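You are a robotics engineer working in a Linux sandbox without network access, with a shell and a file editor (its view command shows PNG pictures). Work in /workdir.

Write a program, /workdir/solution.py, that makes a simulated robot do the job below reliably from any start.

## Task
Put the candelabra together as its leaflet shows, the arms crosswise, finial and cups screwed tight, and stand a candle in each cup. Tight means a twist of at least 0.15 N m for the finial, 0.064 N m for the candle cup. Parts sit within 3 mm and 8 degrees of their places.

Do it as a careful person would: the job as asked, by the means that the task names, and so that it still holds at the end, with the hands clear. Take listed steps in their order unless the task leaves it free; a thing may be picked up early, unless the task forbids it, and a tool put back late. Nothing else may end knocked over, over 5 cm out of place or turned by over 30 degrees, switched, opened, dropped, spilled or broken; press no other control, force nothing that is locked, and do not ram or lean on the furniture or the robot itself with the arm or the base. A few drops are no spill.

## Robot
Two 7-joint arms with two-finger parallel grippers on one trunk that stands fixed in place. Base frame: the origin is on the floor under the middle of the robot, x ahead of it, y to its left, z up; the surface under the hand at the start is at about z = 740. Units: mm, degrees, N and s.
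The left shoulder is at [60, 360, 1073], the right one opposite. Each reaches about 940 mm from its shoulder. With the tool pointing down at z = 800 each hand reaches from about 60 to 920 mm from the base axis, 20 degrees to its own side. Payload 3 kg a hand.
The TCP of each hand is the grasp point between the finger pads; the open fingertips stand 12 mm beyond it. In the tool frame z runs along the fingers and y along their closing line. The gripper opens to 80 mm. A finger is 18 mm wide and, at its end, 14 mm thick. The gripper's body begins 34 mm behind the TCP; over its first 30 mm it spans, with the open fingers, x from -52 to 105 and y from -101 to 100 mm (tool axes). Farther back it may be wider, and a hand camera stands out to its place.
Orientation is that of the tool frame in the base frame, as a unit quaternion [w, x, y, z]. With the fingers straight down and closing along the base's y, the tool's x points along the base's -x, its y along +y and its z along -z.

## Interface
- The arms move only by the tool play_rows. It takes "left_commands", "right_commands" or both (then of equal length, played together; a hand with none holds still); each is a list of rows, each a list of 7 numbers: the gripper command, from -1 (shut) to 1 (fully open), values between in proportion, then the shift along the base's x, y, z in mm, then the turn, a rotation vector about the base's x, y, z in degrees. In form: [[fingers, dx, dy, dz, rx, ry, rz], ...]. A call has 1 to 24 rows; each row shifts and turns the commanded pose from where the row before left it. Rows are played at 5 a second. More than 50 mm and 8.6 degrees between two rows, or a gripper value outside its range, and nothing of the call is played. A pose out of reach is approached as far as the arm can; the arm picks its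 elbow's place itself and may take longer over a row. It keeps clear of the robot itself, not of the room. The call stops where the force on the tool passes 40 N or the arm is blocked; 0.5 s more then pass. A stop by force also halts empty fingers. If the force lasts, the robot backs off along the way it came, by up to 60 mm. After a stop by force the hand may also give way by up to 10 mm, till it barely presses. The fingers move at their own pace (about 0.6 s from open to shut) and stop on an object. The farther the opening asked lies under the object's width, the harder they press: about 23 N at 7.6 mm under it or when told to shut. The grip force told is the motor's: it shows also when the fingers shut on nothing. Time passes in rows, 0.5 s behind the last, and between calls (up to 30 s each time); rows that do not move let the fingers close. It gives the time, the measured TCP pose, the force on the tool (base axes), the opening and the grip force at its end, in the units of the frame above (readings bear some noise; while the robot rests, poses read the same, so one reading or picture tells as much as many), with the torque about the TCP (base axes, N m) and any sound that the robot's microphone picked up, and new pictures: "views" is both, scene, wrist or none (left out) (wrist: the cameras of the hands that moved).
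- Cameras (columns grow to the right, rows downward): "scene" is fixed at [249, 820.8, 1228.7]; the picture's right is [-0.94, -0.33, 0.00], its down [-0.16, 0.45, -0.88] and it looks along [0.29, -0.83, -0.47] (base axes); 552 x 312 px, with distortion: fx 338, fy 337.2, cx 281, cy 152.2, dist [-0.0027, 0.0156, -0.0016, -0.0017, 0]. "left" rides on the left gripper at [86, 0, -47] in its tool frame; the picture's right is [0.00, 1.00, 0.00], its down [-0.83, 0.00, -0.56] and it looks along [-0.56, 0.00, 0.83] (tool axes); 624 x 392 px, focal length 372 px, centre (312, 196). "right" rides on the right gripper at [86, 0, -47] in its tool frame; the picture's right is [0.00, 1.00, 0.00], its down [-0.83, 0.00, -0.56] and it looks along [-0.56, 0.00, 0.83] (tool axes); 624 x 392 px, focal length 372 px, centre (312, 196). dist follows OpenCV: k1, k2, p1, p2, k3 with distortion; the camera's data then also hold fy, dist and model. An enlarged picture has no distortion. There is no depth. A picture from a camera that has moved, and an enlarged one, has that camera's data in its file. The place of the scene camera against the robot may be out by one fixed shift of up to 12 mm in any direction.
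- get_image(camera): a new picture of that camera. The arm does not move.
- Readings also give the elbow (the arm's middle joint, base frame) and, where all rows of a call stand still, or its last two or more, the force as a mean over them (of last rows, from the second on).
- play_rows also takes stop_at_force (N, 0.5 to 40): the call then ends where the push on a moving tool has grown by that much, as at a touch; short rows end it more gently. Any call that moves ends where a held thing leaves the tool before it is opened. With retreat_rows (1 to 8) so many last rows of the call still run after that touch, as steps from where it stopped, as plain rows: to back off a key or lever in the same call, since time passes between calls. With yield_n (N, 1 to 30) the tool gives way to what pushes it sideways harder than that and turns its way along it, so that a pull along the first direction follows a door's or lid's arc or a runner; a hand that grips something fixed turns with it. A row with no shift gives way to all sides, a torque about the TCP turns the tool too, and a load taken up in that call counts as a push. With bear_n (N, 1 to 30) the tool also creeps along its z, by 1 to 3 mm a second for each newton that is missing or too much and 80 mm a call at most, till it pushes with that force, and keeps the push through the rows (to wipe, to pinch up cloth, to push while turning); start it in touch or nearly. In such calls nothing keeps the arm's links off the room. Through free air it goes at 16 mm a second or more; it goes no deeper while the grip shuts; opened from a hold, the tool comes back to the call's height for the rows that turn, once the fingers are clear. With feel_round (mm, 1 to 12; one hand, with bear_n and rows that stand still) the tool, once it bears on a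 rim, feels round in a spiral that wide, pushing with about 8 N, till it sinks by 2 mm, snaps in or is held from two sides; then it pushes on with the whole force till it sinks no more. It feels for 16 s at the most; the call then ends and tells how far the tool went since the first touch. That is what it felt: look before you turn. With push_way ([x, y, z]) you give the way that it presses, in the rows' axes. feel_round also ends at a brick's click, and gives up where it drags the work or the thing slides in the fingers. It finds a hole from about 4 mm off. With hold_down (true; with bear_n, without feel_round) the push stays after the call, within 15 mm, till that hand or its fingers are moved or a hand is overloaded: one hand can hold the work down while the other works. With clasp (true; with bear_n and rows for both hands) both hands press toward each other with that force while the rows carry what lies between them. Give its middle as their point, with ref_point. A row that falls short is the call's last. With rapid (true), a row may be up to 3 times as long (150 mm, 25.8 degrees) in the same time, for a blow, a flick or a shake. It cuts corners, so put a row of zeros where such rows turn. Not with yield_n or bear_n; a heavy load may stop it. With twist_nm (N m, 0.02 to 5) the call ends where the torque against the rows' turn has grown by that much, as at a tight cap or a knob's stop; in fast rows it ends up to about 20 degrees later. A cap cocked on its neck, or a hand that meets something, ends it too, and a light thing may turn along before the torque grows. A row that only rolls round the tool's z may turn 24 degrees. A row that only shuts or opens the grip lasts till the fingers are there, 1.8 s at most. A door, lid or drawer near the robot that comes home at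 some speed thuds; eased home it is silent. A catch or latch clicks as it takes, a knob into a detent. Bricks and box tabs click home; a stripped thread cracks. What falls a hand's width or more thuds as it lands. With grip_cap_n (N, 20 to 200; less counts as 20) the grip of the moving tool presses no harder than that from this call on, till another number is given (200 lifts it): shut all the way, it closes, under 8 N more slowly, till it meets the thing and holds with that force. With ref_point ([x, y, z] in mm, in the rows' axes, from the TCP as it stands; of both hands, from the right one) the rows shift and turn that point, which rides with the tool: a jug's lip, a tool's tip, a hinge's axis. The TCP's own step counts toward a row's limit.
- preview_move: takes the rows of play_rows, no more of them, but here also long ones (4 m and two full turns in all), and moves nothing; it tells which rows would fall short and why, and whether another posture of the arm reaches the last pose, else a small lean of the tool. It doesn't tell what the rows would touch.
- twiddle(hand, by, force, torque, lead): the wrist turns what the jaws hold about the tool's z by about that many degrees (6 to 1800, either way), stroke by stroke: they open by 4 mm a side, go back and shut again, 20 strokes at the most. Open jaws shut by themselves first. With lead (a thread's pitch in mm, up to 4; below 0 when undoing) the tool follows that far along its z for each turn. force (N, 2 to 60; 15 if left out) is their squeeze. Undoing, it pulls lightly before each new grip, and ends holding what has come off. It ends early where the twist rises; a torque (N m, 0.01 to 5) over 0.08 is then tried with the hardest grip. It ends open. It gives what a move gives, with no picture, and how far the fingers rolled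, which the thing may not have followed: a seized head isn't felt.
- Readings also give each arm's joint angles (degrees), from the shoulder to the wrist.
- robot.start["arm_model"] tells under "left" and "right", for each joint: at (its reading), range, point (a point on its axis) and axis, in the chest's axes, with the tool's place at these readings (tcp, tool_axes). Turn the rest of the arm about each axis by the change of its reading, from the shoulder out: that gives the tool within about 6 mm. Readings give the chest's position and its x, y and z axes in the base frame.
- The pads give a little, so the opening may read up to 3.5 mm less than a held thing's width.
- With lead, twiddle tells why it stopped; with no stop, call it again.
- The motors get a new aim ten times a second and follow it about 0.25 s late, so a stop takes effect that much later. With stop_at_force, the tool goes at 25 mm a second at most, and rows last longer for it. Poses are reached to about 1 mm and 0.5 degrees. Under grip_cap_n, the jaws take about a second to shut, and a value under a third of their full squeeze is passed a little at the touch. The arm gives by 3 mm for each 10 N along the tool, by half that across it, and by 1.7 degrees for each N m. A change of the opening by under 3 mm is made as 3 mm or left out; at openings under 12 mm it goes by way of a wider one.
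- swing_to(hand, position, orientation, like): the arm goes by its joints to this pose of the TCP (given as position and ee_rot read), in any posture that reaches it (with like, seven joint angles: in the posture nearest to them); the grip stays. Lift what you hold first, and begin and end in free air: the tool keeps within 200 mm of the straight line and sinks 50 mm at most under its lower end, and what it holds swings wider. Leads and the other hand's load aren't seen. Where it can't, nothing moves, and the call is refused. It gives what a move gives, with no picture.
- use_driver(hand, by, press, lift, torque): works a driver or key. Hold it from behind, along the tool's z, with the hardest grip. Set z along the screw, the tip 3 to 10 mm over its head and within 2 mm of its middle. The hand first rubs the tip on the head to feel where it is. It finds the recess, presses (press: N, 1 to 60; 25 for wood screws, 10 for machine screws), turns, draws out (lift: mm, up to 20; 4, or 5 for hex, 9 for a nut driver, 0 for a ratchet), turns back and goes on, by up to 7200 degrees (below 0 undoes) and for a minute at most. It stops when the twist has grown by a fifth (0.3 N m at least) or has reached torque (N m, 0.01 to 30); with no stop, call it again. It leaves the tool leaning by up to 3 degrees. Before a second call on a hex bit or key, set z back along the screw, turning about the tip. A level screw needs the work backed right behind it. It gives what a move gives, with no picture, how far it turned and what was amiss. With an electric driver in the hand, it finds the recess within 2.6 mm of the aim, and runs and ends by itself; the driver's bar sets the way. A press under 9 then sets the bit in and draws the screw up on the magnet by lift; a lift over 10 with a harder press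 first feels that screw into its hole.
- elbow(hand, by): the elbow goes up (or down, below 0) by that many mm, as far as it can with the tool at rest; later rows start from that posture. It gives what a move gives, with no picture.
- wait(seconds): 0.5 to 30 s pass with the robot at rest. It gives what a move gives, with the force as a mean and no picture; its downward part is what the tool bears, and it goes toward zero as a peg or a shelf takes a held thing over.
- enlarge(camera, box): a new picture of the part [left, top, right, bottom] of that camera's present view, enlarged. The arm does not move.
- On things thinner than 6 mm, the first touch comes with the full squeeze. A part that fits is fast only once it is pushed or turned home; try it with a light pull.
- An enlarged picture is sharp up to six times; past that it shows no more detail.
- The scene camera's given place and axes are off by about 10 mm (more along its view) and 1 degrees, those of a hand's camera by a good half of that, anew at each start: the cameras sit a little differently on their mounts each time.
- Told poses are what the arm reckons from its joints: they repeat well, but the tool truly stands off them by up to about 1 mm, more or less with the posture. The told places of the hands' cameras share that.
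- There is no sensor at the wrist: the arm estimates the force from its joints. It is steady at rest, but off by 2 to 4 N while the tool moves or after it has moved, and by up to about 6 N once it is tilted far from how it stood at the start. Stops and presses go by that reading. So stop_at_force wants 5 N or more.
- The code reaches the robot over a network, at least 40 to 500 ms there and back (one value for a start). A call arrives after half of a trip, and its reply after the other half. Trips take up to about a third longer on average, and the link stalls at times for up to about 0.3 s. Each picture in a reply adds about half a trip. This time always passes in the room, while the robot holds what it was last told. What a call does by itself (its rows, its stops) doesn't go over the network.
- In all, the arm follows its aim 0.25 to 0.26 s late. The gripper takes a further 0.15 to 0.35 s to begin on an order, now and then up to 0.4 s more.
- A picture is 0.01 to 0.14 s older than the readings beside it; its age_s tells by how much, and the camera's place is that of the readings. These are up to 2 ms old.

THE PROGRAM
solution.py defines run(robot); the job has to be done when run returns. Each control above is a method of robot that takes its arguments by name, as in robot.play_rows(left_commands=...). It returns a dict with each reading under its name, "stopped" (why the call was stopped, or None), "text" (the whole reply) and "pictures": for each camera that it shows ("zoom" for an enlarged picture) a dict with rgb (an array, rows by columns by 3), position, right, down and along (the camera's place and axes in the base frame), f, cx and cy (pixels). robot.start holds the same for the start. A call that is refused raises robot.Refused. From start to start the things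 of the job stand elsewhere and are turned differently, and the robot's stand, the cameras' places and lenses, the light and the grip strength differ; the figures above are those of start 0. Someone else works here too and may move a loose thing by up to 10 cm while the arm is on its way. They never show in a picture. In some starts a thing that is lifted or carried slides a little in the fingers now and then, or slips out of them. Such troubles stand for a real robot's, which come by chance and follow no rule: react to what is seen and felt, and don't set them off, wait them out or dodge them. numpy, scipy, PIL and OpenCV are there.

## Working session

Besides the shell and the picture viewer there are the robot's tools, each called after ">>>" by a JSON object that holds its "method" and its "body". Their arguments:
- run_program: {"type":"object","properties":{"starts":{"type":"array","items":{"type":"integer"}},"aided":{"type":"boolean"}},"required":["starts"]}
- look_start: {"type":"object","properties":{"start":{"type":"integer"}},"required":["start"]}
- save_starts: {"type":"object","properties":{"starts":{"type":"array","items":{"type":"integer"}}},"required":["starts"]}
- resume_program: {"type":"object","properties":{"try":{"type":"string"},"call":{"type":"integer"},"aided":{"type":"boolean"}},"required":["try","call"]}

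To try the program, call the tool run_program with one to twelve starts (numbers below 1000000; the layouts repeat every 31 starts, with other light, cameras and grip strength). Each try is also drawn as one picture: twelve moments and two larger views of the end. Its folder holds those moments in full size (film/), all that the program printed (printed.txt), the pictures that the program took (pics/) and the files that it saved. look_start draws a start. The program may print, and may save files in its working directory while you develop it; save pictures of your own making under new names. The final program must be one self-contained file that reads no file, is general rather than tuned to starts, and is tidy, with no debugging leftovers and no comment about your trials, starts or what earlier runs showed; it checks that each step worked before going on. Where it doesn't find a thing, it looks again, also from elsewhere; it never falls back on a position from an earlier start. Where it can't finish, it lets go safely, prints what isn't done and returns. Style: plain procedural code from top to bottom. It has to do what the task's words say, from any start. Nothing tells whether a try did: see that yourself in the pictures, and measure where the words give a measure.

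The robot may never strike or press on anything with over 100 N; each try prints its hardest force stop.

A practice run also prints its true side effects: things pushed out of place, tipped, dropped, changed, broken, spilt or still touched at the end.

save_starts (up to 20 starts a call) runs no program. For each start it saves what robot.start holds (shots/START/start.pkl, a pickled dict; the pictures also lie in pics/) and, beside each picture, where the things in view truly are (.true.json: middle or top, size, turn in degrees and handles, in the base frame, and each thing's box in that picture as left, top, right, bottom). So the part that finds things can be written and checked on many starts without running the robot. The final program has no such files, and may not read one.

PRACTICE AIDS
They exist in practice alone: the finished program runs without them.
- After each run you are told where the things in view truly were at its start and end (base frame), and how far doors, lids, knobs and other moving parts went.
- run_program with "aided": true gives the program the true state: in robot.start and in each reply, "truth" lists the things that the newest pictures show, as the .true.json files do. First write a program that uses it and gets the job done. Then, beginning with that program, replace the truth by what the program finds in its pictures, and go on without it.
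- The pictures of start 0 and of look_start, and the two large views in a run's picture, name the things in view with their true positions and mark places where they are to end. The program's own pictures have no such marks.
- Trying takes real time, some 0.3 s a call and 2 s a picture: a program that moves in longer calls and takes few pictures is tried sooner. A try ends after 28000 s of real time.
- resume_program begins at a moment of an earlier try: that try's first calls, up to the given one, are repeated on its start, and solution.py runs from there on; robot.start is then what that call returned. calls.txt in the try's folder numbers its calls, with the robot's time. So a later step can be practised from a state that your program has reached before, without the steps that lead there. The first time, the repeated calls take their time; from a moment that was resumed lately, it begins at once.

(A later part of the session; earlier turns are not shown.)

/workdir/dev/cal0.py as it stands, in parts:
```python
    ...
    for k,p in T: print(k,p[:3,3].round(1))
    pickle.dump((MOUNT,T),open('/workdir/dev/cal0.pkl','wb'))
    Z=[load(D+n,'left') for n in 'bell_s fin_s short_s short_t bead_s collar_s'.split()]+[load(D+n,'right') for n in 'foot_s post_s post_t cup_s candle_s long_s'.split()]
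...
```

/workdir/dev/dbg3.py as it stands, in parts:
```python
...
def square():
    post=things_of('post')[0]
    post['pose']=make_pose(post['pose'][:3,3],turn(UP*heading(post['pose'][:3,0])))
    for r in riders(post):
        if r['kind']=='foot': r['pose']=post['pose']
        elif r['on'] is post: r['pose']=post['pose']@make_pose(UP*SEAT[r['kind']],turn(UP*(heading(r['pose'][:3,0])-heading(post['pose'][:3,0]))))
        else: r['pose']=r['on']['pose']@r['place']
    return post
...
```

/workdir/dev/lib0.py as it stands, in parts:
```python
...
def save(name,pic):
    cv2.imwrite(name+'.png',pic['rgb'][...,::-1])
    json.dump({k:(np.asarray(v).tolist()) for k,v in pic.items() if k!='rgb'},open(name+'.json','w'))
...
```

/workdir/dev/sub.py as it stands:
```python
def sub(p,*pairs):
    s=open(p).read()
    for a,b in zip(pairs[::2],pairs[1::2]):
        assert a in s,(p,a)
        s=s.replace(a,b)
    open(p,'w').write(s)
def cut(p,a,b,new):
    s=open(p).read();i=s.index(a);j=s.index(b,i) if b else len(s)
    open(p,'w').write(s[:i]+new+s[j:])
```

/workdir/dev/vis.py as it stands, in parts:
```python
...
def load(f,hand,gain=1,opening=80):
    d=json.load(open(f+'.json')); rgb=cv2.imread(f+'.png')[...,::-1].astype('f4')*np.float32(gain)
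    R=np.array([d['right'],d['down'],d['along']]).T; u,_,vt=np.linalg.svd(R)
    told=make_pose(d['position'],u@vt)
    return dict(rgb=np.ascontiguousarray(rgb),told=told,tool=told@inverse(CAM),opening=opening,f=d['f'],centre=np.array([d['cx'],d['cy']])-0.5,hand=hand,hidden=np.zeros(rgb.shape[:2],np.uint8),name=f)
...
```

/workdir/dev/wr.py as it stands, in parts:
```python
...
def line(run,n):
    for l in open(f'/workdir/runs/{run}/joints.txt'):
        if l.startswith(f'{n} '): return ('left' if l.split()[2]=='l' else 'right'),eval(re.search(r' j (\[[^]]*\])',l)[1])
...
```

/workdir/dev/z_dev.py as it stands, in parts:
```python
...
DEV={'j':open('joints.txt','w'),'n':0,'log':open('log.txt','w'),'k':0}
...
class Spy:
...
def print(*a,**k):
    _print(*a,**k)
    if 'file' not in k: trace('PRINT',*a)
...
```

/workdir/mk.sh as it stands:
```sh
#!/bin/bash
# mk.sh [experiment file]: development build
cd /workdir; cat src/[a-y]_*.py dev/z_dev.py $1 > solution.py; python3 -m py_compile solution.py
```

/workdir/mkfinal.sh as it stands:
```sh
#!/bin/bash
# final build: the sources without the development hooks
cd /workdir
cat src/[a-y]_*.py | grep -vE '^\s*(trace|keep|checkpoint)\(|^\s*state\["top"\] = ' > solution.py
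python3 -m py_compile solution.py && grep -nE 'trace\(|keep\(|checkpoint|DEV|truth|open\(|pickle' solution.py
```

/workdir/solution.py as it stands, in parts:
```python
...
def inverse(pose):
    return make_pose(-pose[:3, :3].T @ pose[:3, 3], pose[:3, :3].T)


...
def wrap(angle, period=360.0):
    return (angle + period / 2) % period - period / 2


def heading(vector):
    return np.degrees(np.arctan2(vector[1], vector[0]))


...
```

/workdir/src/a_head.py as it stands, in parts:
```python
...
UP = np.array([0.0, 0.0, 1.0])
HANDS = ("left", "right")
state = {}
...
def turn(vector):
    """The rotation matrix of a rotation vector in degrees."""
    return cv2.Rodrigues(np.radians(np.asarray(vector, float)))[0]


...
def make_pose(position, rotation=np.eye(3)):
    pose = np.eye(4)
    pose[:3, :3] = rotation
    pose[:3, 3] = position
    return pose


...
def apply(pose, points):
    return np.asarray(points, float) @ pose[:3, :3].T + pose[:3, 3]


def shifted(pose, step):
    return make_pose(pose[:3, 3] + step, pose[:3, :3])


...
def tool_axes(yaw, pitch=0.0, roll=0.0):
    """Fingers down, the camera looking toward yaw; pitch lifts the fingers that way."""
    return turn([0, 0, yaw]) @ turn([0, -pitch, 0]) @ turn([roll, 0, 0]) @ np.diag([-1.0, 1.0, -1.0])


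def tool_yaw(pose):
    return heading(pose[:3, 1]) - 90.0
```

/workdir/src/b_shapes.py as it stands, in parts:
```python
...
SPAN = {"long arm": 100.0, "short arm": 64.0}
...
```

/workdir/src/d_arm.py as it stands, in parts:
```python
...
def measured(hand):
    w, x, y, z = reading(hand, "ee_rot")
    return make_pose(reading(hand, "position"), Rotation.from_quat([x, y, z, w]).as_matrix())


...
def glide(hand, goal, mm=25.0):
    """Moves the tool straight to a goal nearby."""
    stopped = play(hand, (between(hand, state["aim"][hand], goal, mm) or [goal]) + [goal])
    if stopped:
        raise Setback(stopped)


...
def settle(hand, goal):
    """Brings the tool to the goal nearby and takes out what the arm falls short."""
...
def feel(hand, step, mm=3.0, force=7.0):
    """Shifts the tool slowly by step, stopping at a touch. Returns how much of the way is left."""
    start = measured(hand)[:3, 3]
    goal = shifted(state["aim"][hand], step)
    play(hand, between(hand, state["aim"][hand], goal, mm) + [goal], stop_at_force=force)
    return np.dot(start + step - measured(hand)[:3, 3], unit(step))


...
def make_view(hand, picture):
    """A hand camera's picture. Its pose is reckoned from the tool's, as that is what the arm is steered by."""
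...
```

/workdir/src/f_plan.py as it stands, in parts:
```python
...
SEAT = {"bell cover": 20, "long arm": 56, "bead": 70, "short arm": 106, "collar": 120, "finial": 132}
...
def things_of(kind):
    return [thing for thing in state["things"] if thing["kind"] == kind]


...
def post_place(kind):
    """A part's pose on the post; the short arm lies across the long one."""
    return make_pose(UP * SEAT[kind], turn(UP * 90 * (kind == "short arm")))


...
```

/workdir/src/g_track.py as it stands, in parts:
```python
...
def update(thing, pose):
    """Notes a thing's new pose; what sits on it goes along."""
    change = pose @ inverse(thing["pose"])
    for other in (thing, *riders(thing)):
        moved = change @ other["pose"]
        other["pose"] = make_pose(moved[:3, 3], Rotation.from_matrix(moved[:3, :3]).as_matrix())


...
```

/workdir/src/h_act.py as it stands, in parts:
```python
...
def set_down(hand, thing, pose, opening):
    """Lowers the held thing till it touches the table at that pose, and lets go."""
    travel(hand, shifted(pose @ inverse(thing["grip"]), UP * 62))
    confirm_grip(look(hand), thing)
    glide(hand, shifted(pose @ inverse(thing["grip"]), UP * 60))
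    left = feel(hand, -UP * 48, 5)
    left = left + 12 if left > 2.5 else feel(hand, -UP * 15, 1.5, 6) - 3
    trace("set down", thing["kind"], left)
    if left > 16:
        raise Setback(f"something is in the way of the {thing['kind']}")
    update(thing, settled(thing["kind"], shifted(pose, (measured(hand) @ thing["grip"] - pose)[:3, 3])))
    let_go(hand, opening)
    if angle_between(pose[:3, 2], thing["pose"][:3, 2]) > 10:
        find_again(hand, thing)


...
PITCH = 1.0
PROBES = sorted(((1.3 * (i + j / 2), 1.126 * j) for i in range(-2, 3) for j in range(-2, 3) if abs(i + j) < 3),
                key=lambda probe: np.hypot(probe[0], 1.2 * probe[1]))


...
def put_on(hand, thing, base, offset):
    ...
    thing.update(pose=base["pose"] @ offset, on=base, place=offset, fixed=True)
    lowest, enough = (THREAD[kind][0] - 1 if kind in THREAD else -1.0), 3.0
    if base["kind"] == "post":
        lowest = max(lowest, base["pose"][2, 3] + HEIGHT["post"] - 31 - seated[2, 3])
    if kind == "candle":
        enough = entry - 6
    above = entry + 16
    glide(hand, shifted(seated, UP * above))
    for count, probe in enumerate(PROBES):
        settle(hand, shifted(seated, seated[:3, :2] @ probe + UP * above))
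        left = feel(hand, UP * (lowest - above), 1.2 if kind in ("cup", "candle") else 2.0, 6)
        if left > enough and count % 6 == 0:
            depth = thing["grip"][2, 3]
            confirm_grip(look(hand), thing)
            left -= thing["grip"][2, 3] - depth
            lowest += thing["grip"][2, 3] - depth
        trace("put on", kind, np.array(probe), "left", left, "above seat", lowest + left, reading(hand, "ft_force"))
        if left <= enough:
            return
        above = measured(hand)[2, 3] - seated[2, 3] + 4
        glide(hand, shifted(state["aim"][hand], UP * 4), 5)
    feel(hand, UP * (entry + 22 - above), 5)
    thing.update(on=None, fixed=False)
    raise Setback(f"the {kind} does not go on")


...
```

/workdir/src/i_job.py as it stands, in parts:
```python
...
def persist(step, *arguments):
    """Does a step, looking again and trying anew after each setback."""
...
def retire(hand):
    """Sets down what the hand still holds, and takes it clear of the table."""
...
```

```bash
cd /workdir && ls runs/036_start107/pics | grep png | tr '\n' ' ' | cut -c1-900; echo; awk '$1>=174 && $1<=200 || $1>=306 && $1<=322' runs/036_start107/joints.txt | cut -c1-190
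```

```text
000_left.png 000_right.png 000_scene.png 011_left.png 014_left.png 019_left.png 024_left.png 033_left.png 042_left.png 048_right.png 051_right.png 056_right.png 061_right.png 069_right.png 077_right.png 088_right.png 098_right.png 120_left.png 125_left.png 129_left.png 134_left.png 151_right.png 154_right.png 159_right.png 162_right.png 165_right.png 176_right.png 179_right.png 192_right.png 200_left.png 211_left.png 214_left.png 223_left.png 257_left.png 289_left.png 319_left.png 325_left.png 328_left.png 333_left.png 341_left.png 351_left.png 354_left.png 366_left.png 377_right.png 389_right.png 392_right.png 396_right.png 405_right.png 408_right.png 421_right.png 429_left.png 441_left.png 444_left.png 450_left.png 466_left.png 469_left.png 479_left.png 483_left.png 494_left.png 501_left.png 504_left.png 524_left.png 534_left.png 545_left.png 551_left.png 591_left.png 603_right.png 614

174 play_ l 280 [772.8, 213.1, 755.2] [-84.9, -0.1, -0.2] e [367, 312, 1174] j [8, 57, 5, 78, -6, 46, -70] F [-1.8, 0.8, 0.5] 0.04 w 24.8
175 play_ l 282 [772.2, 213.2, 785.3] [-84.9, -0.1, -0.2] e [360, 314, 1194] j [7, 54, 6, 79, -6, 47, -70] F [-2.0, -0.2, -4.3] -0.08 w 24.8
176 play_ l 284 [626.1, 120.8, 817.8] [-47.6, -0.0, 0.0] e [283, 269, 1294] j [22, 33, 1, 113, -1, 35, -24] F [-2.0, -0.5, -1.5] 0.01 w 24.8
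177 play_ l 286 [503.8, 43.5, 935.4] [-16.7, -0.4, -0.3] e [172, 280, 1369] j [36, 10, 0, 127, 1, 43, 18] F [-0.5, 0.5, -3.9] -0.03 w 24.8
180 play_ l 290 [467.5, -81.2, 936.1] [-16.7, 0.0, -0.1] e [185, 234, 1347] j [43, 18, 4, 115, -2, 46, 32] F [-2.0, -0.1, -3.1] 0.01 w 24.8
183 play_ l 293 [485.9, -18.0, 921.0] [-16.6, 0.0, -0.1] e [184, 255, 1357] j [39, 15, 3, 123, -1, 42, 26] F [-1.5, 2.0, -2.1] -0.05 w 24.8
184 play_ l 294 [486.2, -18.2, 915.0] [-16.7, 0.0, -0.1] e [186, 253, 1355] j [39, 16, 3, 123, -1, 42, 26] F [-0.3, 1.8, -2.0] -0.02 w 24.8
185 play_ l 295 [486.3, -18.2, 915.3] [-16.7, 0.0, -0.1] e [186, 253, 1355] j [39, 16, 3, 123, -1, 42, 26] F [-0.5, 1.8, -2.0] -0.02 w 24.8
186 play_ l 296 [486.6, -19.1, 914.6] [-16.7, 0.0, -0.1] e [187, 253, 1354] j [39, 16, 3, 122, -1, 42, 26] F [-0.6, 1.6, -2.4] 0.05 w 24.8
187 play_ l 297 [485.7, -19.8, 915.4] [-16.7, 0.0, -0.1] e [186, 253, 1355] j [39, 16, 3, 123, -1, 42, 26] F [-0.9, 1.5, -2.4] 0.03 w 24.8
188 play_ l 302 [486.3, -19.7, 884.0] [-16.7, 0.0, -0.1] e [196, 239, 1344] j [41, 19, 0, 123, 0, 38, 25] F [-1.7, -1.7, 0.2] 0.06 w 24.8
191 play_ l 304 [486.2, -19.6, 887.5] [-16.7, 0.0, -0.1] e [195, 241, 1345] j [41, 19, 0, 123, 0, 38, 25] F [-1.4, -1.9, -2.7] 0.01 w 24.8
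192 play_ l 305 [487.2, -19.1, 887.8] [-16.2, -0.4, -0.5] e [196, 241, 1345] j [41, 19, 0, 123, 1, 38, 25] F [-0.9, -2.0, -2.5] -0.02 w 24.8
193 play_ l 306 [487.6, -19.7, 888.5] [-16.2, -0.4, -0.5] e [196, 241, 1345] j [41, 19, 0, 122, 1, 39, 25] F [-1.0, -2.1, -2.6] 0.01 w 24.8
194 play_ l 307 [487.6, -19.7, 888.1] [-16.2, -0.4, -0.5] e [196, 240, 1345] j [41, 19, 0, 122, 1, 38, 25] F [-1.1, -2.3, -2.5] 0.0 w 24.8
195 play_ l 309 [487.1, -19.0, 884.5] [-16.2, -0.4, -0.5] e [197, 240, 1344] j [41, 19, 0, 123, 1, 38, 25] F [-2.0, -1.2, -1.1] -0.05 w 24.8
196 play_ l 310 [487.3, -18.8, 888.4] [-16.2, -0.4, -0.5] e [196, 241, 1345] j [41, 19, 0, 123, 1, 38, 25] F [-1.2, -1.2, -2.8] -0.02 w 24.8
197 play_ l 311 [485.3, -19.1, 888.4] [-16.2, 0.0, -0.1] e [194, 241, 1346] j [41, 19, 0, 123, 0, 38, 26] F [-0.8, -1.4, -3.2] 0.04 w 24.8
198 play_ l 312 [485.3, -19.1, 888.4] [-16.2, 0.0, -0.1] e [194, 241, 1346] j [41, 19, 0, 123, 0, 38, 26] F [-0.7, -1.4, -3.3] 0.04 w 24.8
199 play_ l 313 [484.9, -18.0, 889.2] [-16.2, 0.0, -0.1] e [193, 242, 1347] j [41, 18, 0, 123, 0, 38, 25] F [-1.2, -1.4, -3.5] 0.01 w 24.8
200 play_ l 315 [485.2, -18.7, 884.3] [-16.2, 0.1, -0.1] e [196, 240, 1345] j [41, 19, 0, 123, 0, 38, 26] F [0.5, -1.9, -1.9] -0.05 w 24.8
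306 play_ l 451 [381.4, -181.3, 754.2] [-40.0, -0.2, -0.1] e [208, 128, 1249] j [57, 43, 3, 106, -3, 31, 21] F [-1.3, 0.2, -1.5] 0.08 w 24.8
307 play_ l 452 [380.8, -181.2, 784.5] [-40.0, -0.2, -0.1] e [202, 139, 1267] j [56, 39, 3, 108, -3, 34, 21] F [-1.1, -0.4, -3.5] -0.11 w 24.8
308 play_ l 456 [467.1, -80.3, 934.9] [-16.4, -0.5, -0.1] e [178, 227, 1347] j [49, 18, -2, 115, 1, 47, 30] F [-1.0, -2.3, -3.5] -0.01 w 24.8
311 play_ l 459 [504.2, 43.9, 934.7] [-16.4, -0.5, -0.1] e [169, 276, 1369] j [41, 10, -6, 127, 2, 43, 18] F [-0.1, -1.0, -1.9] 0.02 w 24.8
314 play_ l 462 [486.5, -18.5, 921.0] [-16.4, -0.5, -0.1] e [179, 249, 1356] j [45, 15, -3, 122, 2, 43, 24] F [-2.5, -0.6, -1.9] 0.08 w 24.8
315 play_ l 463 [486.3, -18.5, 914.3] [-16.4, -0.5, -0.1] e [182, 246, 1354] j [44, 16, -3, 122, 2, 42, 24] F [-2.3, -1.1, -2.3] -0.03 w 24.8
316 play_ l 464 [486.3, -18.5, 914.5] [-16.4, -0.5, -0.1] e [182, 246, 1354] j [44, 16, -3, 122, 2, 42, 24] F [-2.1, -1.0, -2.2] -0.04 w 24.8
317 play_ l 465 [486.7, -19.3, 914.0] [-16.4, -0.5, -0.1] e [182, 246, 1353] j [44, 16, -3, 122, 2, 42, 24] F [-1.6, -0.8, -2.7] -0.02 w 24.8
318 play_ l 471 [486.6, -19.5, 866.0] [-16.3, -0.3, -0.0] e [197, 225, 1337] j [47, 22, -5, 123, 4, 36, 23] F [-2.8, -0.3, -2.2] 0.01 w 24.8
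319 play_ l 473 [486.8, -19.4, 854.5] [-16.3, -0.3, -0.0] e [202, 220, 1332] j [47, 23, -5, 123, 4, 35, 22] F [-1.5, -1.3, -0.5] 0.06 w 24.8
320 play_ l 474 [486.8, -19.5, 854.7] [-16.4, -0.5, -0.1] e [202, 220, 1332] j [47, 23, -5, 123, 4, 35, 22] F [-1.7, -1.2, 0.8] 0.06 w 39.8
321 play_ l 475 [486.8, -19.4, 854.5] [-16.4, -0.5, -0.1] e [202, 220, 1332] j [47, 23, -5, 123, 4, 35, 22] F [-1.6, -1.2, 0.8] 0.07 w 39.8
322 play_ l 477 [486.9, -18.6, 913.9] [-16.4, -0.5, -0.1] e [180, 244, 1354] j [47, 16, -5, 122, 2, 42, 23] F [-1.6, -0.7, -1.1] 0.01 w 39.8
```

```bash
cd /workdir && python3 - <<'E'
from PIL import Image
d='runs/036_start107/pics/'
n=['211_left','223_left','257_left','354_left']
im=Image.new('RGB',(1248,784))
for i,k in enumerate(n): im.paste(Image.open(d+k+'.png'),(624*(i%2),392*(i//2)))
im.save('v.png')
E
```

```text
(no output)
```

View /workdir/v.png

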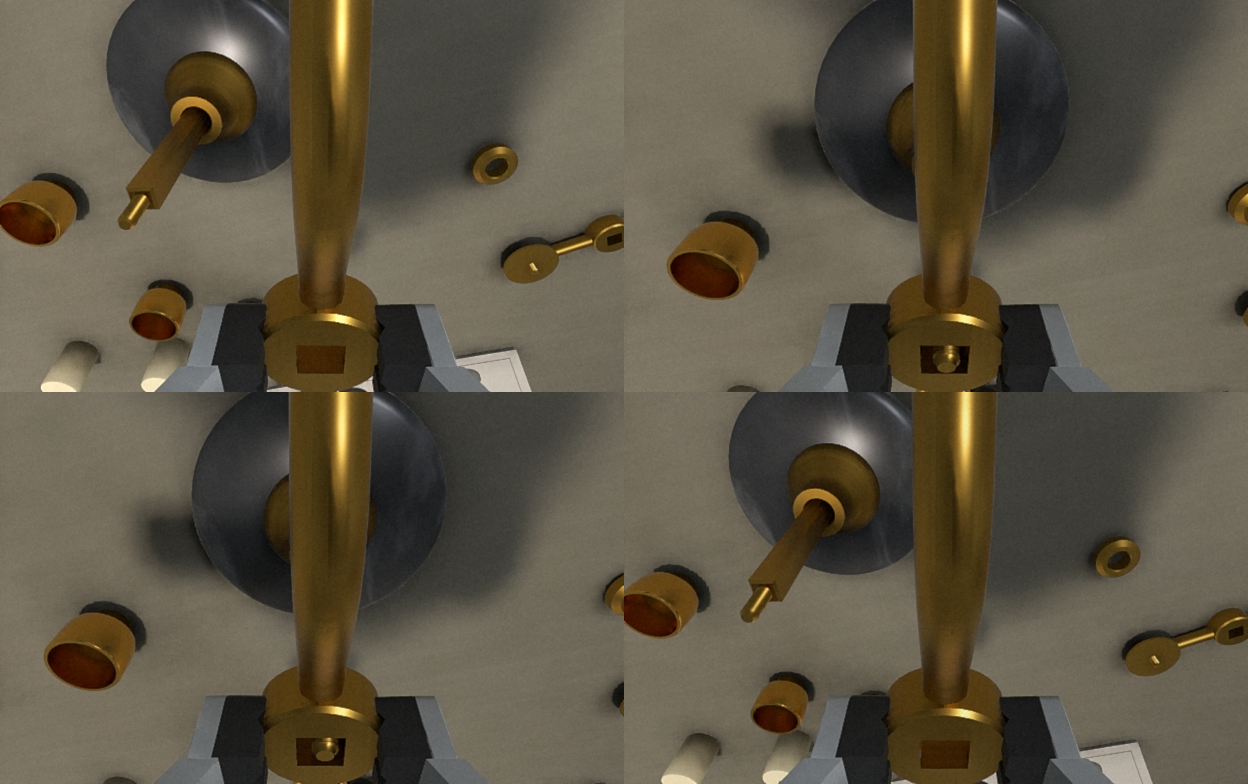

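```bash
cd /workdir && sed -n 183,186p runs/036_start107/calls.txt | cut -c1-120; cat > dev/e18.py <<'E'
def experiment(robot):
    S,_=pickle.load(open('/workdir/runs/036_start107/aim_182.pkl','rb'))
    state.update(S);state.update(robot=Spy(robot),reply=robot.start);DEV['cap']=9000
    hand='left';state['aim'][hand]=measured(hand)
    c=np.array([486.4,-19.4,889.]);out=[]
    rng=np.random.default_rng(0)
    for spin in (0,2.5,-2.5,5):
        R=tool_axes(-16.5+spin)
        for k in rng.permutation(36):
            d=np.array([(k%6-2.5)*0.6,(k//6-2.5)*0.6,0])
            settle(hand,make_pose(c+turn(UP*-16.5)@d,R));a=measured(hand)[:3,3]
            left=feel(hand,-UP*11,2.0,6);b=measured(hand)[:3,3]
            out.append((spin,*d[:2],*(turn(UP*16.5)@(a-c))[:2],*(turn(UP*16.5)@(b-c))[:2],left,tool_yaw(measured(hand))))
            glide(hand,make_pose([*state['aim'][hand][:2,3],889],R),5)
    np.save('window.npy',out)
E
./mk.sh dev/e18.py
```

```text
183 292.8 s play_rows
184 293.9 s play_rows
185 295.0 s play_rows
186 296.1 s play_rows
```

>>> {"method": "resume_program", "body": {"try": "036_start107", "call": 185}}

```text
start 107: the program ran to its end; ended at 1200 s after 703 calls; force stops 0; side effects: cb long is still touched; picture: runs/041_start107/film.png
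truly, at the start (base frame, mm): candelabra foot middle [486.0, -19.0, 813.0], turned 75.0 degrees; bell cover middle [693.0, 19.0, 758.0], turned 73.0 degrees; long arm middle [773.0, 213.0, 752.0], turned -85.0 degrees; black bead middle [773.0, -56.0, 758.0], turned 31.0 degrees; short arm middle [685.0, 239.0, 751.0], turned -79.0 degrees; collar middle [593.0, 152.0, 746.0], turned 45.0 degrees; votive candle middle [536.0, -323.0, 763.0], turned 174.0 degrees; votive candle middle [795.0, -171.0, 763.0], turned 169.0 degrees; votive candle middle [732.0, -184.0, 763.0], turned 64.0 degrees; votive candle middle [710.0, -284.0, 763.0], turned -89.0 degrees; finial middle [430.0, 293.0, 753.0], turned 135.0 degrees; candle cup middle [527.0, -175.0, 759.0], turned -100.0 degrees; candle cup middle [654.0, -148.0, 759.0], turned -59.0 degrees; candle cup middle [636.0, -72.0, 759.0], turned 100.0 degrees; candle cup middle [677.0, -456.0, 759.0], turned 180.0 degrees
truly, at the end (base frame, mm): candelabra foot middle [487.0, -19.0, 813.0], turned 77.0 degrees; bell cover middle [487.0, -18.0, 778.0], turned 71.0 degrees; long arm middle [488.0, -21.0, 887.0], turned -12.0 degrees; black bead middle [773.0, -56.0, 758.0], turned 31.0 degrees; short arm middle [685.0, 239.0, 751.0], turned -79.0 degrees; collar middle [593.0, 152.0, 746.0], turned 45.0 degrees; votive candle middle [536.0, -323.0, 763.0], turned 174.0 degrees; votive candle middle [795.0, -171.0, 763.0], turned 169.0 degrees; votive candle middle [732.0, -184.0, 763.0], turned 64.0 degrees; votive candle middle [710.0, -284.0, 763.0], turned -89.0 degrees; finial middle [430.0, 293.0, 753.0], turned 135.0 degrees; candle cup middle [527.0, -175.0, 759.0], turned -100.0 degrees; candle cup middle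 [654.0, -148.0, 759.0], turned -59.0 degrees; candle cup middle [700.0, -80.0, 759.0], turned 100.0 degrees; candle cup middle [677.0, -456.0, 759.0], turned 180.0 degrees; candelabra leaflet middle [930.0, -40.0, 873.0], turned -89.0 degrees
```

```bash
cd /workdir && ./mkfinal.sh; python3 - <<'E'
import numpy as np
from PIL import Image,ImageDraw
W=np.load('runs/041_start107/window.npy')
im=Image.new('RGB',(1280,340),'white');d=ImageDraw.Draw(im)
for i,s in enumerate((0,2.5,-2.5,5)):
    w=W[W[:,0]==s];ok=w[:,7]<2
    print(s,'in',ok.sum(),'yaw %.1f'%w[:,8].mean(),'settle err sd',(w[:,3:5]-w[:,1:3]).std(0).round(2),'drift mean',(w[:,5:7]-w[:,3:5]).mean(0).round(2),'sd',(w[:,5:7]-w[:,3:5]).std(0).round(2),'total sd',(w[:,5:7]-w[:,1:3]).std(0).round(2),'left',np.round(np.percentile(w[~ok,7],[0,50,100]),1))
    for g in range(-2,3):
        d.line([320*i+160+60*g,20,320*i+160+60*g,320],'lightgray');d.line([320*i+10,170+60*g,320*i+310,170+60*g],'lightgray')
    d.text((320*i+10,3),f'spin {s}','black')
    for r,k in zip(w,ok):
        x,y=320*i+160+60*r[5],170-60*r[6];d.ellipse([x-4,y-4,x+4,y+4],'green' if k else 'red')
im.save('v.png')
E
```

```text
0 in 9 yaw -16.5 settle err sd [0.36 0.33] drift mean [ 0.13 -0.13] sd [0.52 0.46] total sd [0.57 0.52] left [5.2 6.3 7.6]
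2.5 in 12 yaw -14.0 settle err sd [0.3  0.37] drift mean [0.23 0.1 ] sd [0.44 0.51] total sd [0.48 0.49] left [4.2 5.8 6.4]
-2.5 in 1 yaw -19.0 settle err sd [0.39 0.38] drift mean [ 0.24 -0.05] sd [0.24 0.38] total sd [0.35 0.46] left [4.1 6.  6.7]
5 in 7 yaw -11.5 settle err sd [0.39 0.47] drift mean [0.23 0.04] sd [0.47 0.36] total sd [0.47 0.42] left [4.7 5.8 6.7]
```

View /workdir/v.png

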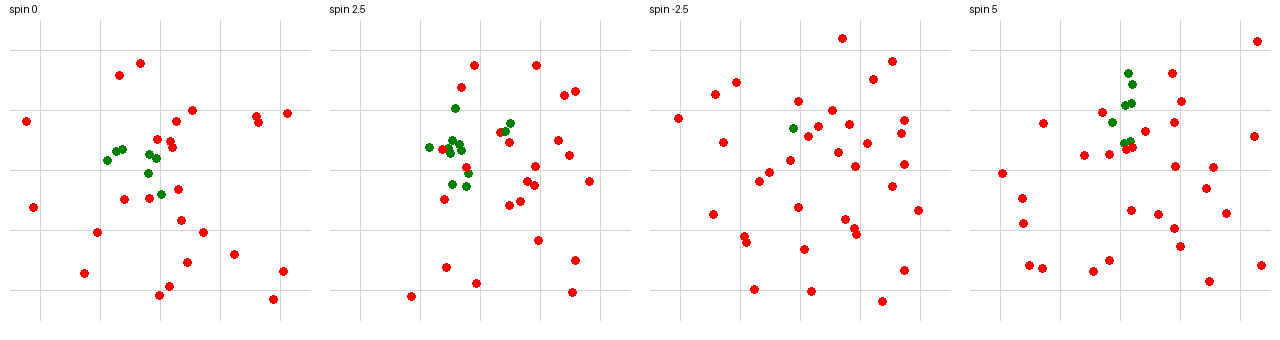

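```bash
cd /workdir && cat > /tmp/e.py <<'E'
import sys;sys.path.insert(0,'/workdir/dev')
from sub import sub
p='/workdir/src/h_act.py'
sub(p,'''PROBES = sorted(((1.3 * (i + j / 2), 1.126 * j) for i in range(-2, 3) for j in range(-2, 3) if abs(i + j) < 3),
                key=lambda probe: np.hypot(probe[0], 1.2 * probe[1]))
''','''

def probes(kind):
    """Where to feel for the way in, as (x, y, turn) from the aim, the likeliest first. An arm's hole is square."""
    spots = [(1.3 * (i + j / 2), 1.126 * j) for i in range(-2, 3) for j in range(-2, 3) if abs(i + j) < 3]
    turned = [(x, y, spin) for x, y in spots for spin in (-3, 3, -6, 6) if kind in SPAN and np.hypot(x, y) < 2]
    return sorted([(x, y, 0) for x, y in spots] + turned,
                  key=lambda probe: np.linalg.norm(np.multiply(probe, [1, 1.2, 0.4])))
''','''    for count, probe in enumerate(PROBES):
        settle(hand, shifted(seated, seated[:3, :2] @ probe + UP * above))
''','''    for count, (x, y, spin) in enumerate(probes(kind)):
        settle(hand, make_pose(apply(seated, [x, y, 0]) + UP * above, turn(UP * spin) @ seated[:3, :3]))
''','''np.array(probe), "left"''','''np.array([x, y, spin]), "left"''',
'''        if left <= enough:
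            return
        above''','''        if left <= enough:
            if kind == "long arm":
                update(base, base["pose"] @ make_pose(0, turn(UP * spin)))
            return
        above''')
E
python3 /tmp/e.py && cat > dev/e19.py <<'E'
def experiment(robot):
    state.clear()
    state.update(robot=Spy(robot), reply=robot.start, model=robot.start["arm_model"], things=[], held={}, gain={}, doubt=9.0,
                 mount={}, failed=[], awkward=[], mirages=[], opening={hand: 80 for hand in HANDS})
    state["aim"] = {hand: measured(hand) for hand in HANDS}
    for hand in HANDS: make_view(hand, robot.start["pictures"][hand])
    persist(survey);persist(begin);post=things_of('post')[0]
    for kind in list(SEAT)[:4]: persist(mount, kind, post, post_place(kind))
    for hand in HANDS: retire(hand)
E
./mk.sh dev/e19.py
```

```text
(no output)
```

>>> {"method": "run_program", "body": {"starts": [107,139,140,108,125,122], "aided": true}}

```text
start 107: the program ran to its end; ended at 423 s after 267 calls; force stops 0; side effects: none; picture: runs/042_start107/film.png
truly, at the start (base frame, mm): candelabra foot middle [486.0, -19.0, 813.0], turned 75.0 degrees; bell cover middle [693.0, 19.0, 758.0], turned 73.0 degrees; long arm middle [773.0, 213.0, 752.0], turned -85.0 degrees; black bead middle [773.0, -56.0, 758.0], turned 31.0 degrees; short arm middle [685.0, 239.0, 751.0], turned -79.0 degrees; collar middle [593.0, 152.0, 746.0], turned 45.0 degrees; votive candle middle [536.0, -323.0, 763.0], turned 174.0 degrees; votive candle middle [795.0, -171.0, 763.0], turned 169.0 degrees; votive candle middle [732.0, -184.0, 763.0], turned 64.0 degrees; votive candle middle [710.0, -284.0, 763.0], turned -89.0 degrees; finial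 middle [430.0, 293.0, 753.0], turned 135.0 degrees; candle cup middle [527.0, -175.0, 759.0], turned -100.0 degrees; candle cup middle [654.0, -148.0, 759.0], turned -59.0 degrees; candle cup middle [636.0, -72.0, 759.0], turned 100.0 degrees; candle cup middle [677.0, -456.0, 759.0], turned 180.0 degrees
truly, at the end (base frame, mm): candelabra foot middle [486.0, -19.0, 813.0], turned 75.0 degrees; bell cover middle [486.0, -19.0, 778.0], turned 64.0 degrees; long arm middle [486.0, -20.0, 808.0], turned -16.0 degrees; black bead middle [486.0, -19.0, 828.0], turned 31.0 degrees; short arm middle [486.0, -20.0, 857.0], turned -106.0 degrees; collar middle [593.0, 152.0, 746.0], turned 45.0 degrees; votive candle middle [536.0, -323.0, 763.0], turned 174.0 degrees; votive candle middle [795.0, -171.0, 763.0], turned 169.0 degrees; votive candle middle [732.0, -184.0, 763.0], turned 64.0 degrees; votive candle middle [710.0, -284.0, 763.0], turned -89.0 degrees; finial middle [430.0, 293.0, 753.0], turned 135.0 degrees; candle cup middle [527.0, -175.0, 759.0], turned -100.0 degrees; candle cup middle [654.0, -148.0, 759.0], turned -59.0 degrees; candle cup middle [701.0, -80.0, 759.0], turned 101.0 degrees; candle cup middle [677.0, -456.0, 759.0], turned 180.0 degrees

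start 139: the program ran to its end; ended at 606 s after 315 calls; force stops 0; side effects: none; picture: runs/042_start139/film.png
truly, at the start (base frame, mm): candelabra foot middle [658.0, -87.0, 813.0], turned -5.0 degrees; bell cover middle [466.0, -65.0, 758.0], turned -15.0 degrees; long arm middle [718.0, 202.0, 752.0], turned -161.0 degrees; black bead middle [407.0, 50.0, 758.0], turned 81.0 degrees; short arm middle [668.0, 367.0, 751.0], turned -94.0 degrees; collar middle [584.0, 64.0, 746.0], turned -78.0 degrees; votive candle middle [542.0, -307.0, 763.0], turned 4.0 degrees; votive candle middle [651.0, -296.0, 763.0], turned -39.0 degrees; votive candle middle [726.0, -322.0, 763.0], turned -170.0 degrees; votive candle middle [754.0, -208.0, 763.0], turned -63.0 degrees; finial middle [519.0, 180.0, 753.0], turned -174.0 degrees; candle cup middle [469.0, -274.0, 759.0], turned 126.0 degrees; candle cup middle [760.0, -544.0, 759.0], turned -28.0 degrees; candle cup middle [632.0, -522.0, 759.0], turned 4.0 degrees; candle cup middle [834.0, -396.0, 759.0], turned 153.0 degrees; candelabra leaflet middle [904.0, -90.0, 873.0], turned -90.0 degrees
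truly, at the end (base frame, mm): candelabra foot middle [580.0, -90.0, 813.0], turned 0.0 degrees; bell cover middle [580.0, -89.0, 778.0], turned -18.0 degrees; long arm middle [580.0, -90.0, 808.0], turned 180.0 degrees; black bead middle [579.0, -91.0, 828.0], turned 84.0 degrees; short arm middle [580.0, -89.0, 857.0], turned -90.0 degrees; collar middle [541.0, 59.0, 746.0], turned -47.0 degrees; votive candle middle [542.0, -307.0, 763.0], turned 4.0 degrees; votive candle middle [651.0, -296.0, 763.0], turned -39.0 degrees; votive candle middle [726.0, -322.0, 763.0], turned -170.0 degrees; votive candle middle [754.0, -208.0, 763.0], turned -63.0 degrees; finial middle [476.0, 98.0, 753.0], turned 144.0 degrees; candle cup middle [469.0, -274.0, 759.0], turned 126.0 degrees; candle cup middle [760.0, -544.0, 759.0], turned -28.0 degrees; candle cup middle [632.0, -522.0, 759.0], turned 4.0 degrees; candle cup middle [834.0, -396.0, 759.0], turned 153.0 degrees
setback: something is in the way of the collar

start 140: the program ran to its end; ended at 406 s after 274 calls; force stops 0; side effects: none; picture: runs/042_start140/film.png
truly, at the start (base frame, mm): candelabra foot middle [667.0, -65.0, 813.0], turned -79.0 degrees; bell cover middle [485.0, -61.0, 758.0], turned -21.0 degrees; long arm middle [593.0, 343.0, 752.0], turned 3.0 degrees; black bead middle [666.0, 93.0, 758.0], turned 176.0 degrees; short arm middle [800.0, 203.0, 751.0], turned -85.0 degrees; collar middle [529.0, 179.0, 746.0], turned 68.0 degrees; votive candle middle [888.0, -384.0, 763.0], turned 143.0 degrees; votive candle middle [736.0, -329.0, 763.0], turned 101.0 degrees; votive candle middle [593.0, -194.0, 763.0], turned -103.0 degrees; votive candle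 middle [513.0, -189.0, 763.0], turned 83.0 degrees; finial middle [565.0, 413.0, 753.0], turned 35.0 degrees; candle cup middle [733.0, -260.0, 759.0], turned 16.0 degrees; candle cup middle [612.0, -289.0, 759.0], turned -39.0 degrees; candle cup middle [737.0, -533.0, 759.0], turned -144.0 degrees; candle cup middle [795.0, -163.0, 759.0], turned 62.0 degrees
truly, at the end (base frame, mm): candelabra foot middle [610.0, -30.0, 813.0], turned -90.0 degrees; bell cover middle [610.0, -30.0, 778.0], turned -29.0 degrees; long arm middle [610.0, -30.0, 808.0], turned 5.0 degrees; black bead middle [610.0, -31.0, 828.0], turned 180.0 degrees; short arm middle [610.0, -30.0, 857.0], turned -86.0 degrees; collar middle [529.0, 179.0, 746.0], turned 68.0 degrees; votive candle middle [888.0, -384.0, 763.0], turned 143.0 degrees; votive candle middle [736.0, -329.0, 763.0], turned 101.0 degrees; votive candle middle [593.0, -194.0, 763.0], turned -103.0 degrees; votive candle middle [513.0, -189.0, 763.0], turned 83.0 degrees; finial middle [565.0, 413.0, 753.0], turned 35.0 degrees; candle cup middle [733.0, -260.0, 759.0], turned 16.0 degrees; candle cup middle [612.0, -289.0, 759.0], turned -39.0 degrees; candle cup middle [737.0, -533.0, 759.0], turned -144.0 degrees; candle cup middle [795.0, -163.0, 759.0], turned 62.0 degrees
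setback: the fingers missed the bead

start 108: the program ran to its end; ended at 490 s after 323 calls; force stops 0; side effects: none; picture: runs/042_start108/film.png
truly, at the start (base frame, mm): candelabra foot middle [658.0, -87.0, 813.0], turned -5.0 degrees; bell cover middle [466.0, -65.0, 758.0], turned -15.0 degrees; long arm middle [718.0, 202.0, 752.0], turned -161.0 degrees; black bead middle [407.0, 50.0, 758.0], turned 81.0 degrees; short arm middle [668.0, 367.0, 751.0], turned -94.0 degrees; collar middle [584.0, 64.0, 746.0], turned -78.0 degrees; votive candle middle [542.0, -306.0, 763.0], turned 4.0 degrees; votive candle middle [651.0, -296.0, 763.0], turned -39.0 degrees; votive candle middle [726.0, -321.0, 763.0], turned -170.0 degrees; votive candle middle [754.0, -208.0, 763.0], turned -63.0 degrees; finial middle [519.0, 180.0, 753.0], turned -174.0 degrees; candle cup middle [469.0, -274.0, 759.0], turned 126.0 degrees; candle cup middle [760.0, -544.0, 759.0], turned -28.0 degrees; candle cup middle [632.0, -522.0, 759.0], turned 4.0 degrees; candle cup middle [834.0, -396.0, 759.0], turned 153.0 degrees; candelabra leaflet middle [904.0, -90.0, 873.0], turned -90.0 degrees
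truly, at the end (base frame, mm): candelabra foot middle [611.0, 1.0, 813.0], turned 0.0 degrees; bell cover middle [611.0, 1.0, 778.0], turned -17.0 degrees; long arm middle [611.0, 1.0, 808.0], turned -179.0 degrees; black bead middle [611.0, 0.0, 828.0], turned 86.0 degrees; short arm middle [611.0, 1.0, 857.0], turned -89.0 degrees; collar middle [501.0, 100.0, 746.0], turned -66.0 degrees; votive candle middle [542.0, -306.0, 763.0], turned 4.0 degrees; votive candle middle [651.0, -296.0, 763.0], turned -39.0 degrees; votive candle middle [726.0, -321.0, 763.0], turned -170.0 degrees; votive candle middle [754.0, -208.0, 763.0], turned -63.0 degrees; finial middle [519.0, 180.0, 753.0], turned -174.0 degrees; candle cup middle [469.0, -274.0, 759.0], turned 126.0 degrees; candle cup middle [760.0, -544.0, 759.0], turned -28.0 degrees; candle cup middle [632.0, -522.0, 759.0], turned 4.0 degrees; candle cup middle [834.0, -396.0, 759.0], turned 153.0 degrees
setback: the foot is not where it was

start 125: the program ran to its end; ended at 523 s after 319 calls; force stops 0; side effects: none; picture: runs/042_start125/film.png
truly, at the start (base frame, mm): candelabra foot middle [585.0, -59.0, 813.0], turned -85.0 degrees; bell cover middle [415.0, 210.0, 758.0], turned -14.0 degrees; long arm middle [770.0, 230.0, 752.0], turned -90.0 degrees; black bead middle [749.0, 428.0, 758.0], turned 143.0 degrees; short arm middle [632.0, 178.0, 751.0], turned 1.0 degrees; collar middle [724.0, -72.0, 746.0], turned -10.0 degrees; votive candle middle [765.0, -362.0, 763.0], turned 138.0 degrees; votive candle middle [717.0, -479.0, 763.0], turned -37.0 degrees; votive candle middle [628.0, -263.0, 763.0], turned -25.0 degrees; votive candle middle [783.0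, -497.0, 763.0], turned 104.0 degrees; finial middle [624.0, 268.0, 753.0], turned -56.0 degrees; candle cup middle [609.0, -378.0, 759.0], turned 122.0 degrees; candle cup middle [645.0, -196.0, 759.0], turned 77.0 degrees; candle cup middle [791.0, -216.0, 759.0], turned 38.0 degrees; candle cup middle [733.0, -137.0, 759.0], turned -128.0 degrees
truly, at the end (base frame, mm): candelabra foot middle [520.0, -62.0, 813.0], turned -90.0 degrees; bell cover middle [520.0, -63.0, 778.0], turned -28.0 degrees; long arm middle [520.0, -63.0, 808.0], turned -179.0 degrees; black bead middle [520.0, -62.0, 828.0], turned 147.0 degrees; short arm middle [520.0, -63.0, 857.0], turned -89.0 degrees; collar middle [724.0, -72.0, 746.0], turned -10.0 degrees; votive candle middle [765.0, -362.0, 763.0], turned 138.0 degrees; votive candle middle [717.0, -479.0, 763.0], turned -37.0 degrees; votive candle middle [628.0, -263.0, 763.0], turned -25.0 degrees; votive candle middle [783.0, -497.0, 763.0], turned 104.0 degrees; finial middle [624.0, 268.0, 753.0], turned -56.0 degrees; candle cup middle [609.0, -378.0, 759.0], turned 122.0 degrees; candle cup middle [645.0, -196.0, 759.0], turned 77.0 degrees; candle cup middle [791.0, -216.0, 759.0], turned 38.0 degrees; candle cup middle [733.0, -137.0, 759.0], turned -128.0 degrees

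start 122: the program ran to its end; ended at 540 s after 372 calls; force stops 0; side effects: none; picture: runs/042_start122/film.png
truly, at the start (base frame, mm): candelabra foot middle [728.0, -185.0, 813.0], turned -35.0 degrees; bell cover middle [687.0, -4.0, 758.0], turned 83.0 degrees; long arm middle [795.0, 292.0, 752.0], turned -93.0 degrees; black bead middle [470.0, 47.0, 758.0], turned 153.0 degrees; short arm middle [601.0, 305.0, 751.0], turned 2.0 degrees; collar middle [598.0, 403.0, 746.0], turned -55.0 degrees; votive candle middle [804.0, -337.0, 763.0], turned 71.0 degrees; votive candle middle [586.0, -171.0, 763.0], turned 178.0 degrees; votive candle middle [690.0, -379.0, 763.0], turned 29.0 degrees; votive candle middle [584.0, -262.0, 763.0], turned 0.0 degrees; finial middle [744.0, 75.0, 753.0], turned -142.0 degrees; candle cup middle [555.0, 125.0, 759.0], turned -14.0 degrees; candle cup middle [601.0, -77.0, 759.0], turned 179.0 degrees; candle cup middle [477.0, -280.0, 759.0], turned -65.0 degrees; candle cup middle [759.0, -11.0, 759.0], turned -165.0 degrees
truly, at the end (base frame, mm): candelabra foot middle [491.0, -62.0, 813.0], turned 0.0 degrees; bell cover middle [491.0, -62.0, 778.0], turned 81.0 degrees; long arm middle [491.0, -62.0, 808.0], turned 180.0 degrees; black bead middle [491.0, -62.0, 828.0], turned 153.0 degrees; short arm middle [491.0, -62.0, 857.0], turned 90.0 degrees; collar middle [598.0, 403.0, 746.0], turned -55.0 degrees; votive candle middle [804.0, -337.0, 763.0], turned 71.0 degrees; votive candle middle [586.0, -171.0, 763.0], turned 178.0 degrees; votive candle middle [690.0, -379.0, 763.0], turned 29.0 degrees; votive candle middle [584.0, -262.0, 763.0], turned 0.0 degrees; finial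 middle [744.0, 75.0, 753.0], turned -142.0 degrees; candle cup middle [555.0, 125.0, 759.0], turned -14.0 degrees; candle cup middle [620.0, 81.0, 759.0], turned 179.0 degrees; candle cup middle [477.0, -280.0, 759.0], turned -65.0 degrees; candle cup middle [759.0, -11.0, 759.0], turned -165.0 degrees
setback: the bell cover is not where it was seen
```

```bash
cd /workdir && ./mkfinal.sh; for s in 107 139 140 108 125 122; do echo == $s; grep -E "shift post|set down post|fit post|put on (long|short)|seated (long|short)|PRINT|site <" runs/042_start$s/log.txt | sed -E 's/^#[0-9]+ t[0-9]+ +//; s/fit post ([0-9.]+) \[.*\] <.* (y[-0-9.]+) t.*/\2/; s/put on (long|short) arm (\[[^]]*\]) left ([-0-9.]+).*/\1\2/; s/ t0.0//g' | tr '\n' ' '; echo; done; grep -n "def align_cameras" -A20 src/g_track.py | tail -14
```

```text
== 107
y-8.8 site <486.2,-18.6,740.0 y-8.8> y-13.1 y-16.3 y-16.3 y-16.3 y-16.3 long[0.0, 0.0, 0.0] y-16.3 seated long arm 1.06 y-16.3 y-16.3 y-16.3 y-16.3 y-16.3 y-16.3 short[0.0, 0.0, 0.0] y-16.3 y-16.3 seated short arm 0.19 
== 139
y-2.1 site <610.0,-30.0,740.0 y0.0> PRINT setback: something is in the way of the collar site <580.0,-90.0,740.0 y0.0> shift post right <658.2,-87.5,740.0 y-2.1> <580.0,-90.0,740.0 y0.0> y-5.9 set down post -2.70 y-0.9 y3.4 y-0.3 y-0.3 y-0.3 long[0.0, 0.0, 0.0] y-0.3 seated long arm 0.56 y-0.3 y-0.3 y-0.3 y-0.3 y-0.3 y-0.3 short[0.0, 0.0, 0.0] short[0.0, 0.0, -3.0] short[0.0, 0.0, 3.0] short[-1.3, 0.0, 0.0] short[1.3, 0.0, 0.0] y-0.3 y-0.3 seated short arm 0.06 
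== 140
y8.3 site <610.0,-30.0,740.0 y0.0> shift post right <667.0,-64.9,740.0 y8.3> <610.0,-30.0,740.0 y-0.0> y9.7 set down post -2.00 y0.6 y5.6 y4.3 y4.3 y4.3 long[0.0, 0.0, 0.0] y4.3 seated long arm -0.94 PRINT setback: the fingers missed the bead y4.3 y4.3 y4.3 y4.3 y4.3 y4.3 short[0.0, 0.0, 0.0] y4.3 y4.3 seated short arm -0.69 
== 108
y-1.3 site <610.0,-30.0,740.0 y0.0> shift post right <658.4,-87.9,740.0 y-1.3> <610.0,-30.0,740.0 y-0.0> y-6.3 set down post -1.60 fit post 0.00 none None PRINT setback: the foot is not where it was y4.0 site <610.0,0.0,740.0 y0.0> shift post left <706.2,-14.7,740.0 y4.0> <610.0,0.0,740.0 y0.0> y0.4 set down post -1.40 y-5.9 y2.9 y1.0 y1.0 y1.0 long[0.0, 0.0, 0.0] y1.0 seated long arm -0.01 y1.0 y1.0 y1.0 y1.0 y1.0 y1.0 short[0.0, 0.0, 0.0] y1.0 y1.0 seated short arm 0.37 
== 125
y9.3 site <520.0,-60.0,740.0 y0.0> shift post right <585.4,-58.6,740.0 y9.3> <520.0,-60.0,740.0 y-0.0> y6.8 set down post 0.30 y-4.9 y2.8 y0.9 y0.9 y0.9 long[0.0, 0.0, 0.0] y0.9 seated long arm 0.46 y0.9 y0.9 y0.9 y0.9 y0.9 y0.9 short[0.0, 0.0, 0.0] y0.9 y0.9 seated short arm 0.21 
== 122
y-35.1 site <490.0,-60.0,740.0 y0.0> shift post right <727.7,-185.6,740.0 y-35.1> <490.0,-60.0,740.0 y-0.0> y-35.9 set down post 0.70 y-3.8 y3.9 PRINT setback: the bell cover is not where it was seen site <490.7,-62.5,740.0 y3.0> y-1.6 y3.3 y2.8 y2.8 y2.8 long[0.0, 0.0, 0.0] long[0.0, 0.0, -3.0] y-0.2 seated long arm 0.14 y-0.2 y-0.2 y-0.2 y-0.2 y-0.2 y-0.2 short[0.0, 0.0, 0.0] y-0.2 y-0.2 seated short arm 0.55 
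239:def align_cameras():
240-    """Turns each hand on the spot above the post, which shows just where its axis runs in its camera."""
241-    post = things_of("post")[0]
242-    views = []
243-    for hand in HANDS:
244-        for yaw in (50, -10, -70, -130):
245-            travel(hand, make_pose(post["pose"][:3, 3] + UP * 200, tool_axes(yaw * SIDE[hand])), 80)
246-            views.append(look(hand))
247-        if not confirm(views[-4:], post, [5, 5, None, 0, 0, 15], 0.35):
248-            lose(post)
249-            raise Setback("the foot is not where it was")
250-        calibrate(views[-4:], [post], 4, 0.3, 0.001)
251-    post["pose"] = make_pose(post["pose"][:3, 3], turn(UP * wrap(heading(post["pose"][:3, 0]), 90)))
252-    things_of("foot")[0]["pose"] = post["pose"]
```

```bash
cd /workdir && cat > /tmp/e.py <<'E'
import sys;sys.path.insert(0,'/workdir/dev')
from sub import sub
sub('/workdir/src/g_track.py','''    """Turns each hand on the spot above the post, which shows just where its axis runs in its camera."""
''','''    """Turns each hand on the spot above the post, which shows just where its axis runs in its camera.

    The fingers square up a post that they carry, and so tell its turn better than the pictures do.
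    """
''','''    post["pose"] = make_pose(post["pose"][:3, 3], turn(UP * wrap(heading(post["pose"][:3, 0]), 90)))
''','''    seen, laid = post["pose"], post.get("laid", post["pose"])
    unmoved = np.linalg.norm((seen - laid)[:3, 3]) < 8 and abs(wrap(heading(seen[:3, 0]) - heading(laid[:3, 0]), 90)) < 9
    post["pose"] = make_pose(seen[:3, 3], turn(UP * wrap(heading((laid if unmoved else seen)[:3, 0]), 90)))
''')
sub('/workdir/src/h_act.py','''(measured(hand) @ thing["grip"] - pose)[:3, 3])))
''','''(measured(hand) @ thing["grip"] - pose)[:3, 3])))
    thing["laid"] = thing["pose"]
''')
sub('/workdir/src/g_track.py','''    unmoved = np.linalg.norm((seen - laid)[:3, 3]) < 8 and abs(wrap(heading(seen[:3, 0]) - heading(laid[:3, 0]), 90)) < 9
''','''    change = inverse(laid) @ seen
    unmoved = np.linalg.norm(change[:3, 3]) < 8 and abs(wrap(heading(change[:3, 0]), 90)) < 9
''')
E
python3 /tmp/e.py; ./mkfinal.sh; diff solution_039.py solution.py; awk 'length>120' solution.py; python3 -m pyflakes solution.py 2>&1 | head
```

```text
1519c1519,1522
<     """Turns each hand on the spot above the post, which shows just where its axis runs in its camera."""
---
>     """Turns each hand on the spot above the post, which shows just where its axis runs in its camera.
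> 
>     The fingers square up a post that they carry, and so tell its turn better than the pictures do.
>     """
1530c1533,1536
<     post["pose"] = make_pose(post["pose"][:3, 3], turn(UP * wrap(heading(post["pose"][:3, 0]), 90)))
---
>     seen, laid = post["pose"], post.get("laid", post["pose"])
>     change = inverse(laid) @ seen
>     unmoved = np.linalg.norm(change[:3, 3]) < 8 and abs(wrap(heading(change[:3, 0]), 90)) < 9
>     post["pose"] = make_pose(seen[:3, 3], turn(UP * wrap(heading((laid if unmoved else seen)[:3, 0]), 90)))
1612a1619
>     thing["laid"] = thing["pose"]
1672,1673c1679,1686
< PROBES = sorted(((1.3 * (i + j / 2), 1.126 * j) for i in range(-2, 3) for j in range(-2, 3) if abs(i + j) < 3),
<                 key=lambda probe: np.hypot(probe[0], 1.2 * probe[1]))
---
> 
> 
> def probes(kind):
>     """Where to feel for the way in, as (x, y, turn) from the aim, the likeliest first. An arm's hole is square."""
>     spots = [(1.3 * (i + j / 2), 1.126 * j) for i in range(-2, 3) for j in range(-2, 3) if abs(i + j) < 3]
>     turned = [(x, y, spin) for x, y in spots for spin in (-3, 3, -6, 6) if kind in SPAN and np.hypot(x, y) < 2]
>     return sorted([(x, y, 0) for x, y in spots] + turned,
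>                   key=lambda probe: np.linalg.norm(np.multiply(probe, [1, 1.2, 0.4])))
1752,1753c1765,1766
<     for count, probe in enumerate(PROBES):
<         settle(hand, shifted(seated, seated[:3, :2] @ probe + UP * above))
---
>     for count, (x, y, spin) in enumerate(probes(kind)):
>         settle(hand, make_pose(apply(seated, [x, y, 0]) + UP * above, turn(UP * spin) @ seated[:3, :3]))
1760a1774,1775
>             if kind == "long arm":
>                 update(base, base["pose"] @ make_pose(0, turn(UP * spin)))
python3.13: No module named pyflakes
```

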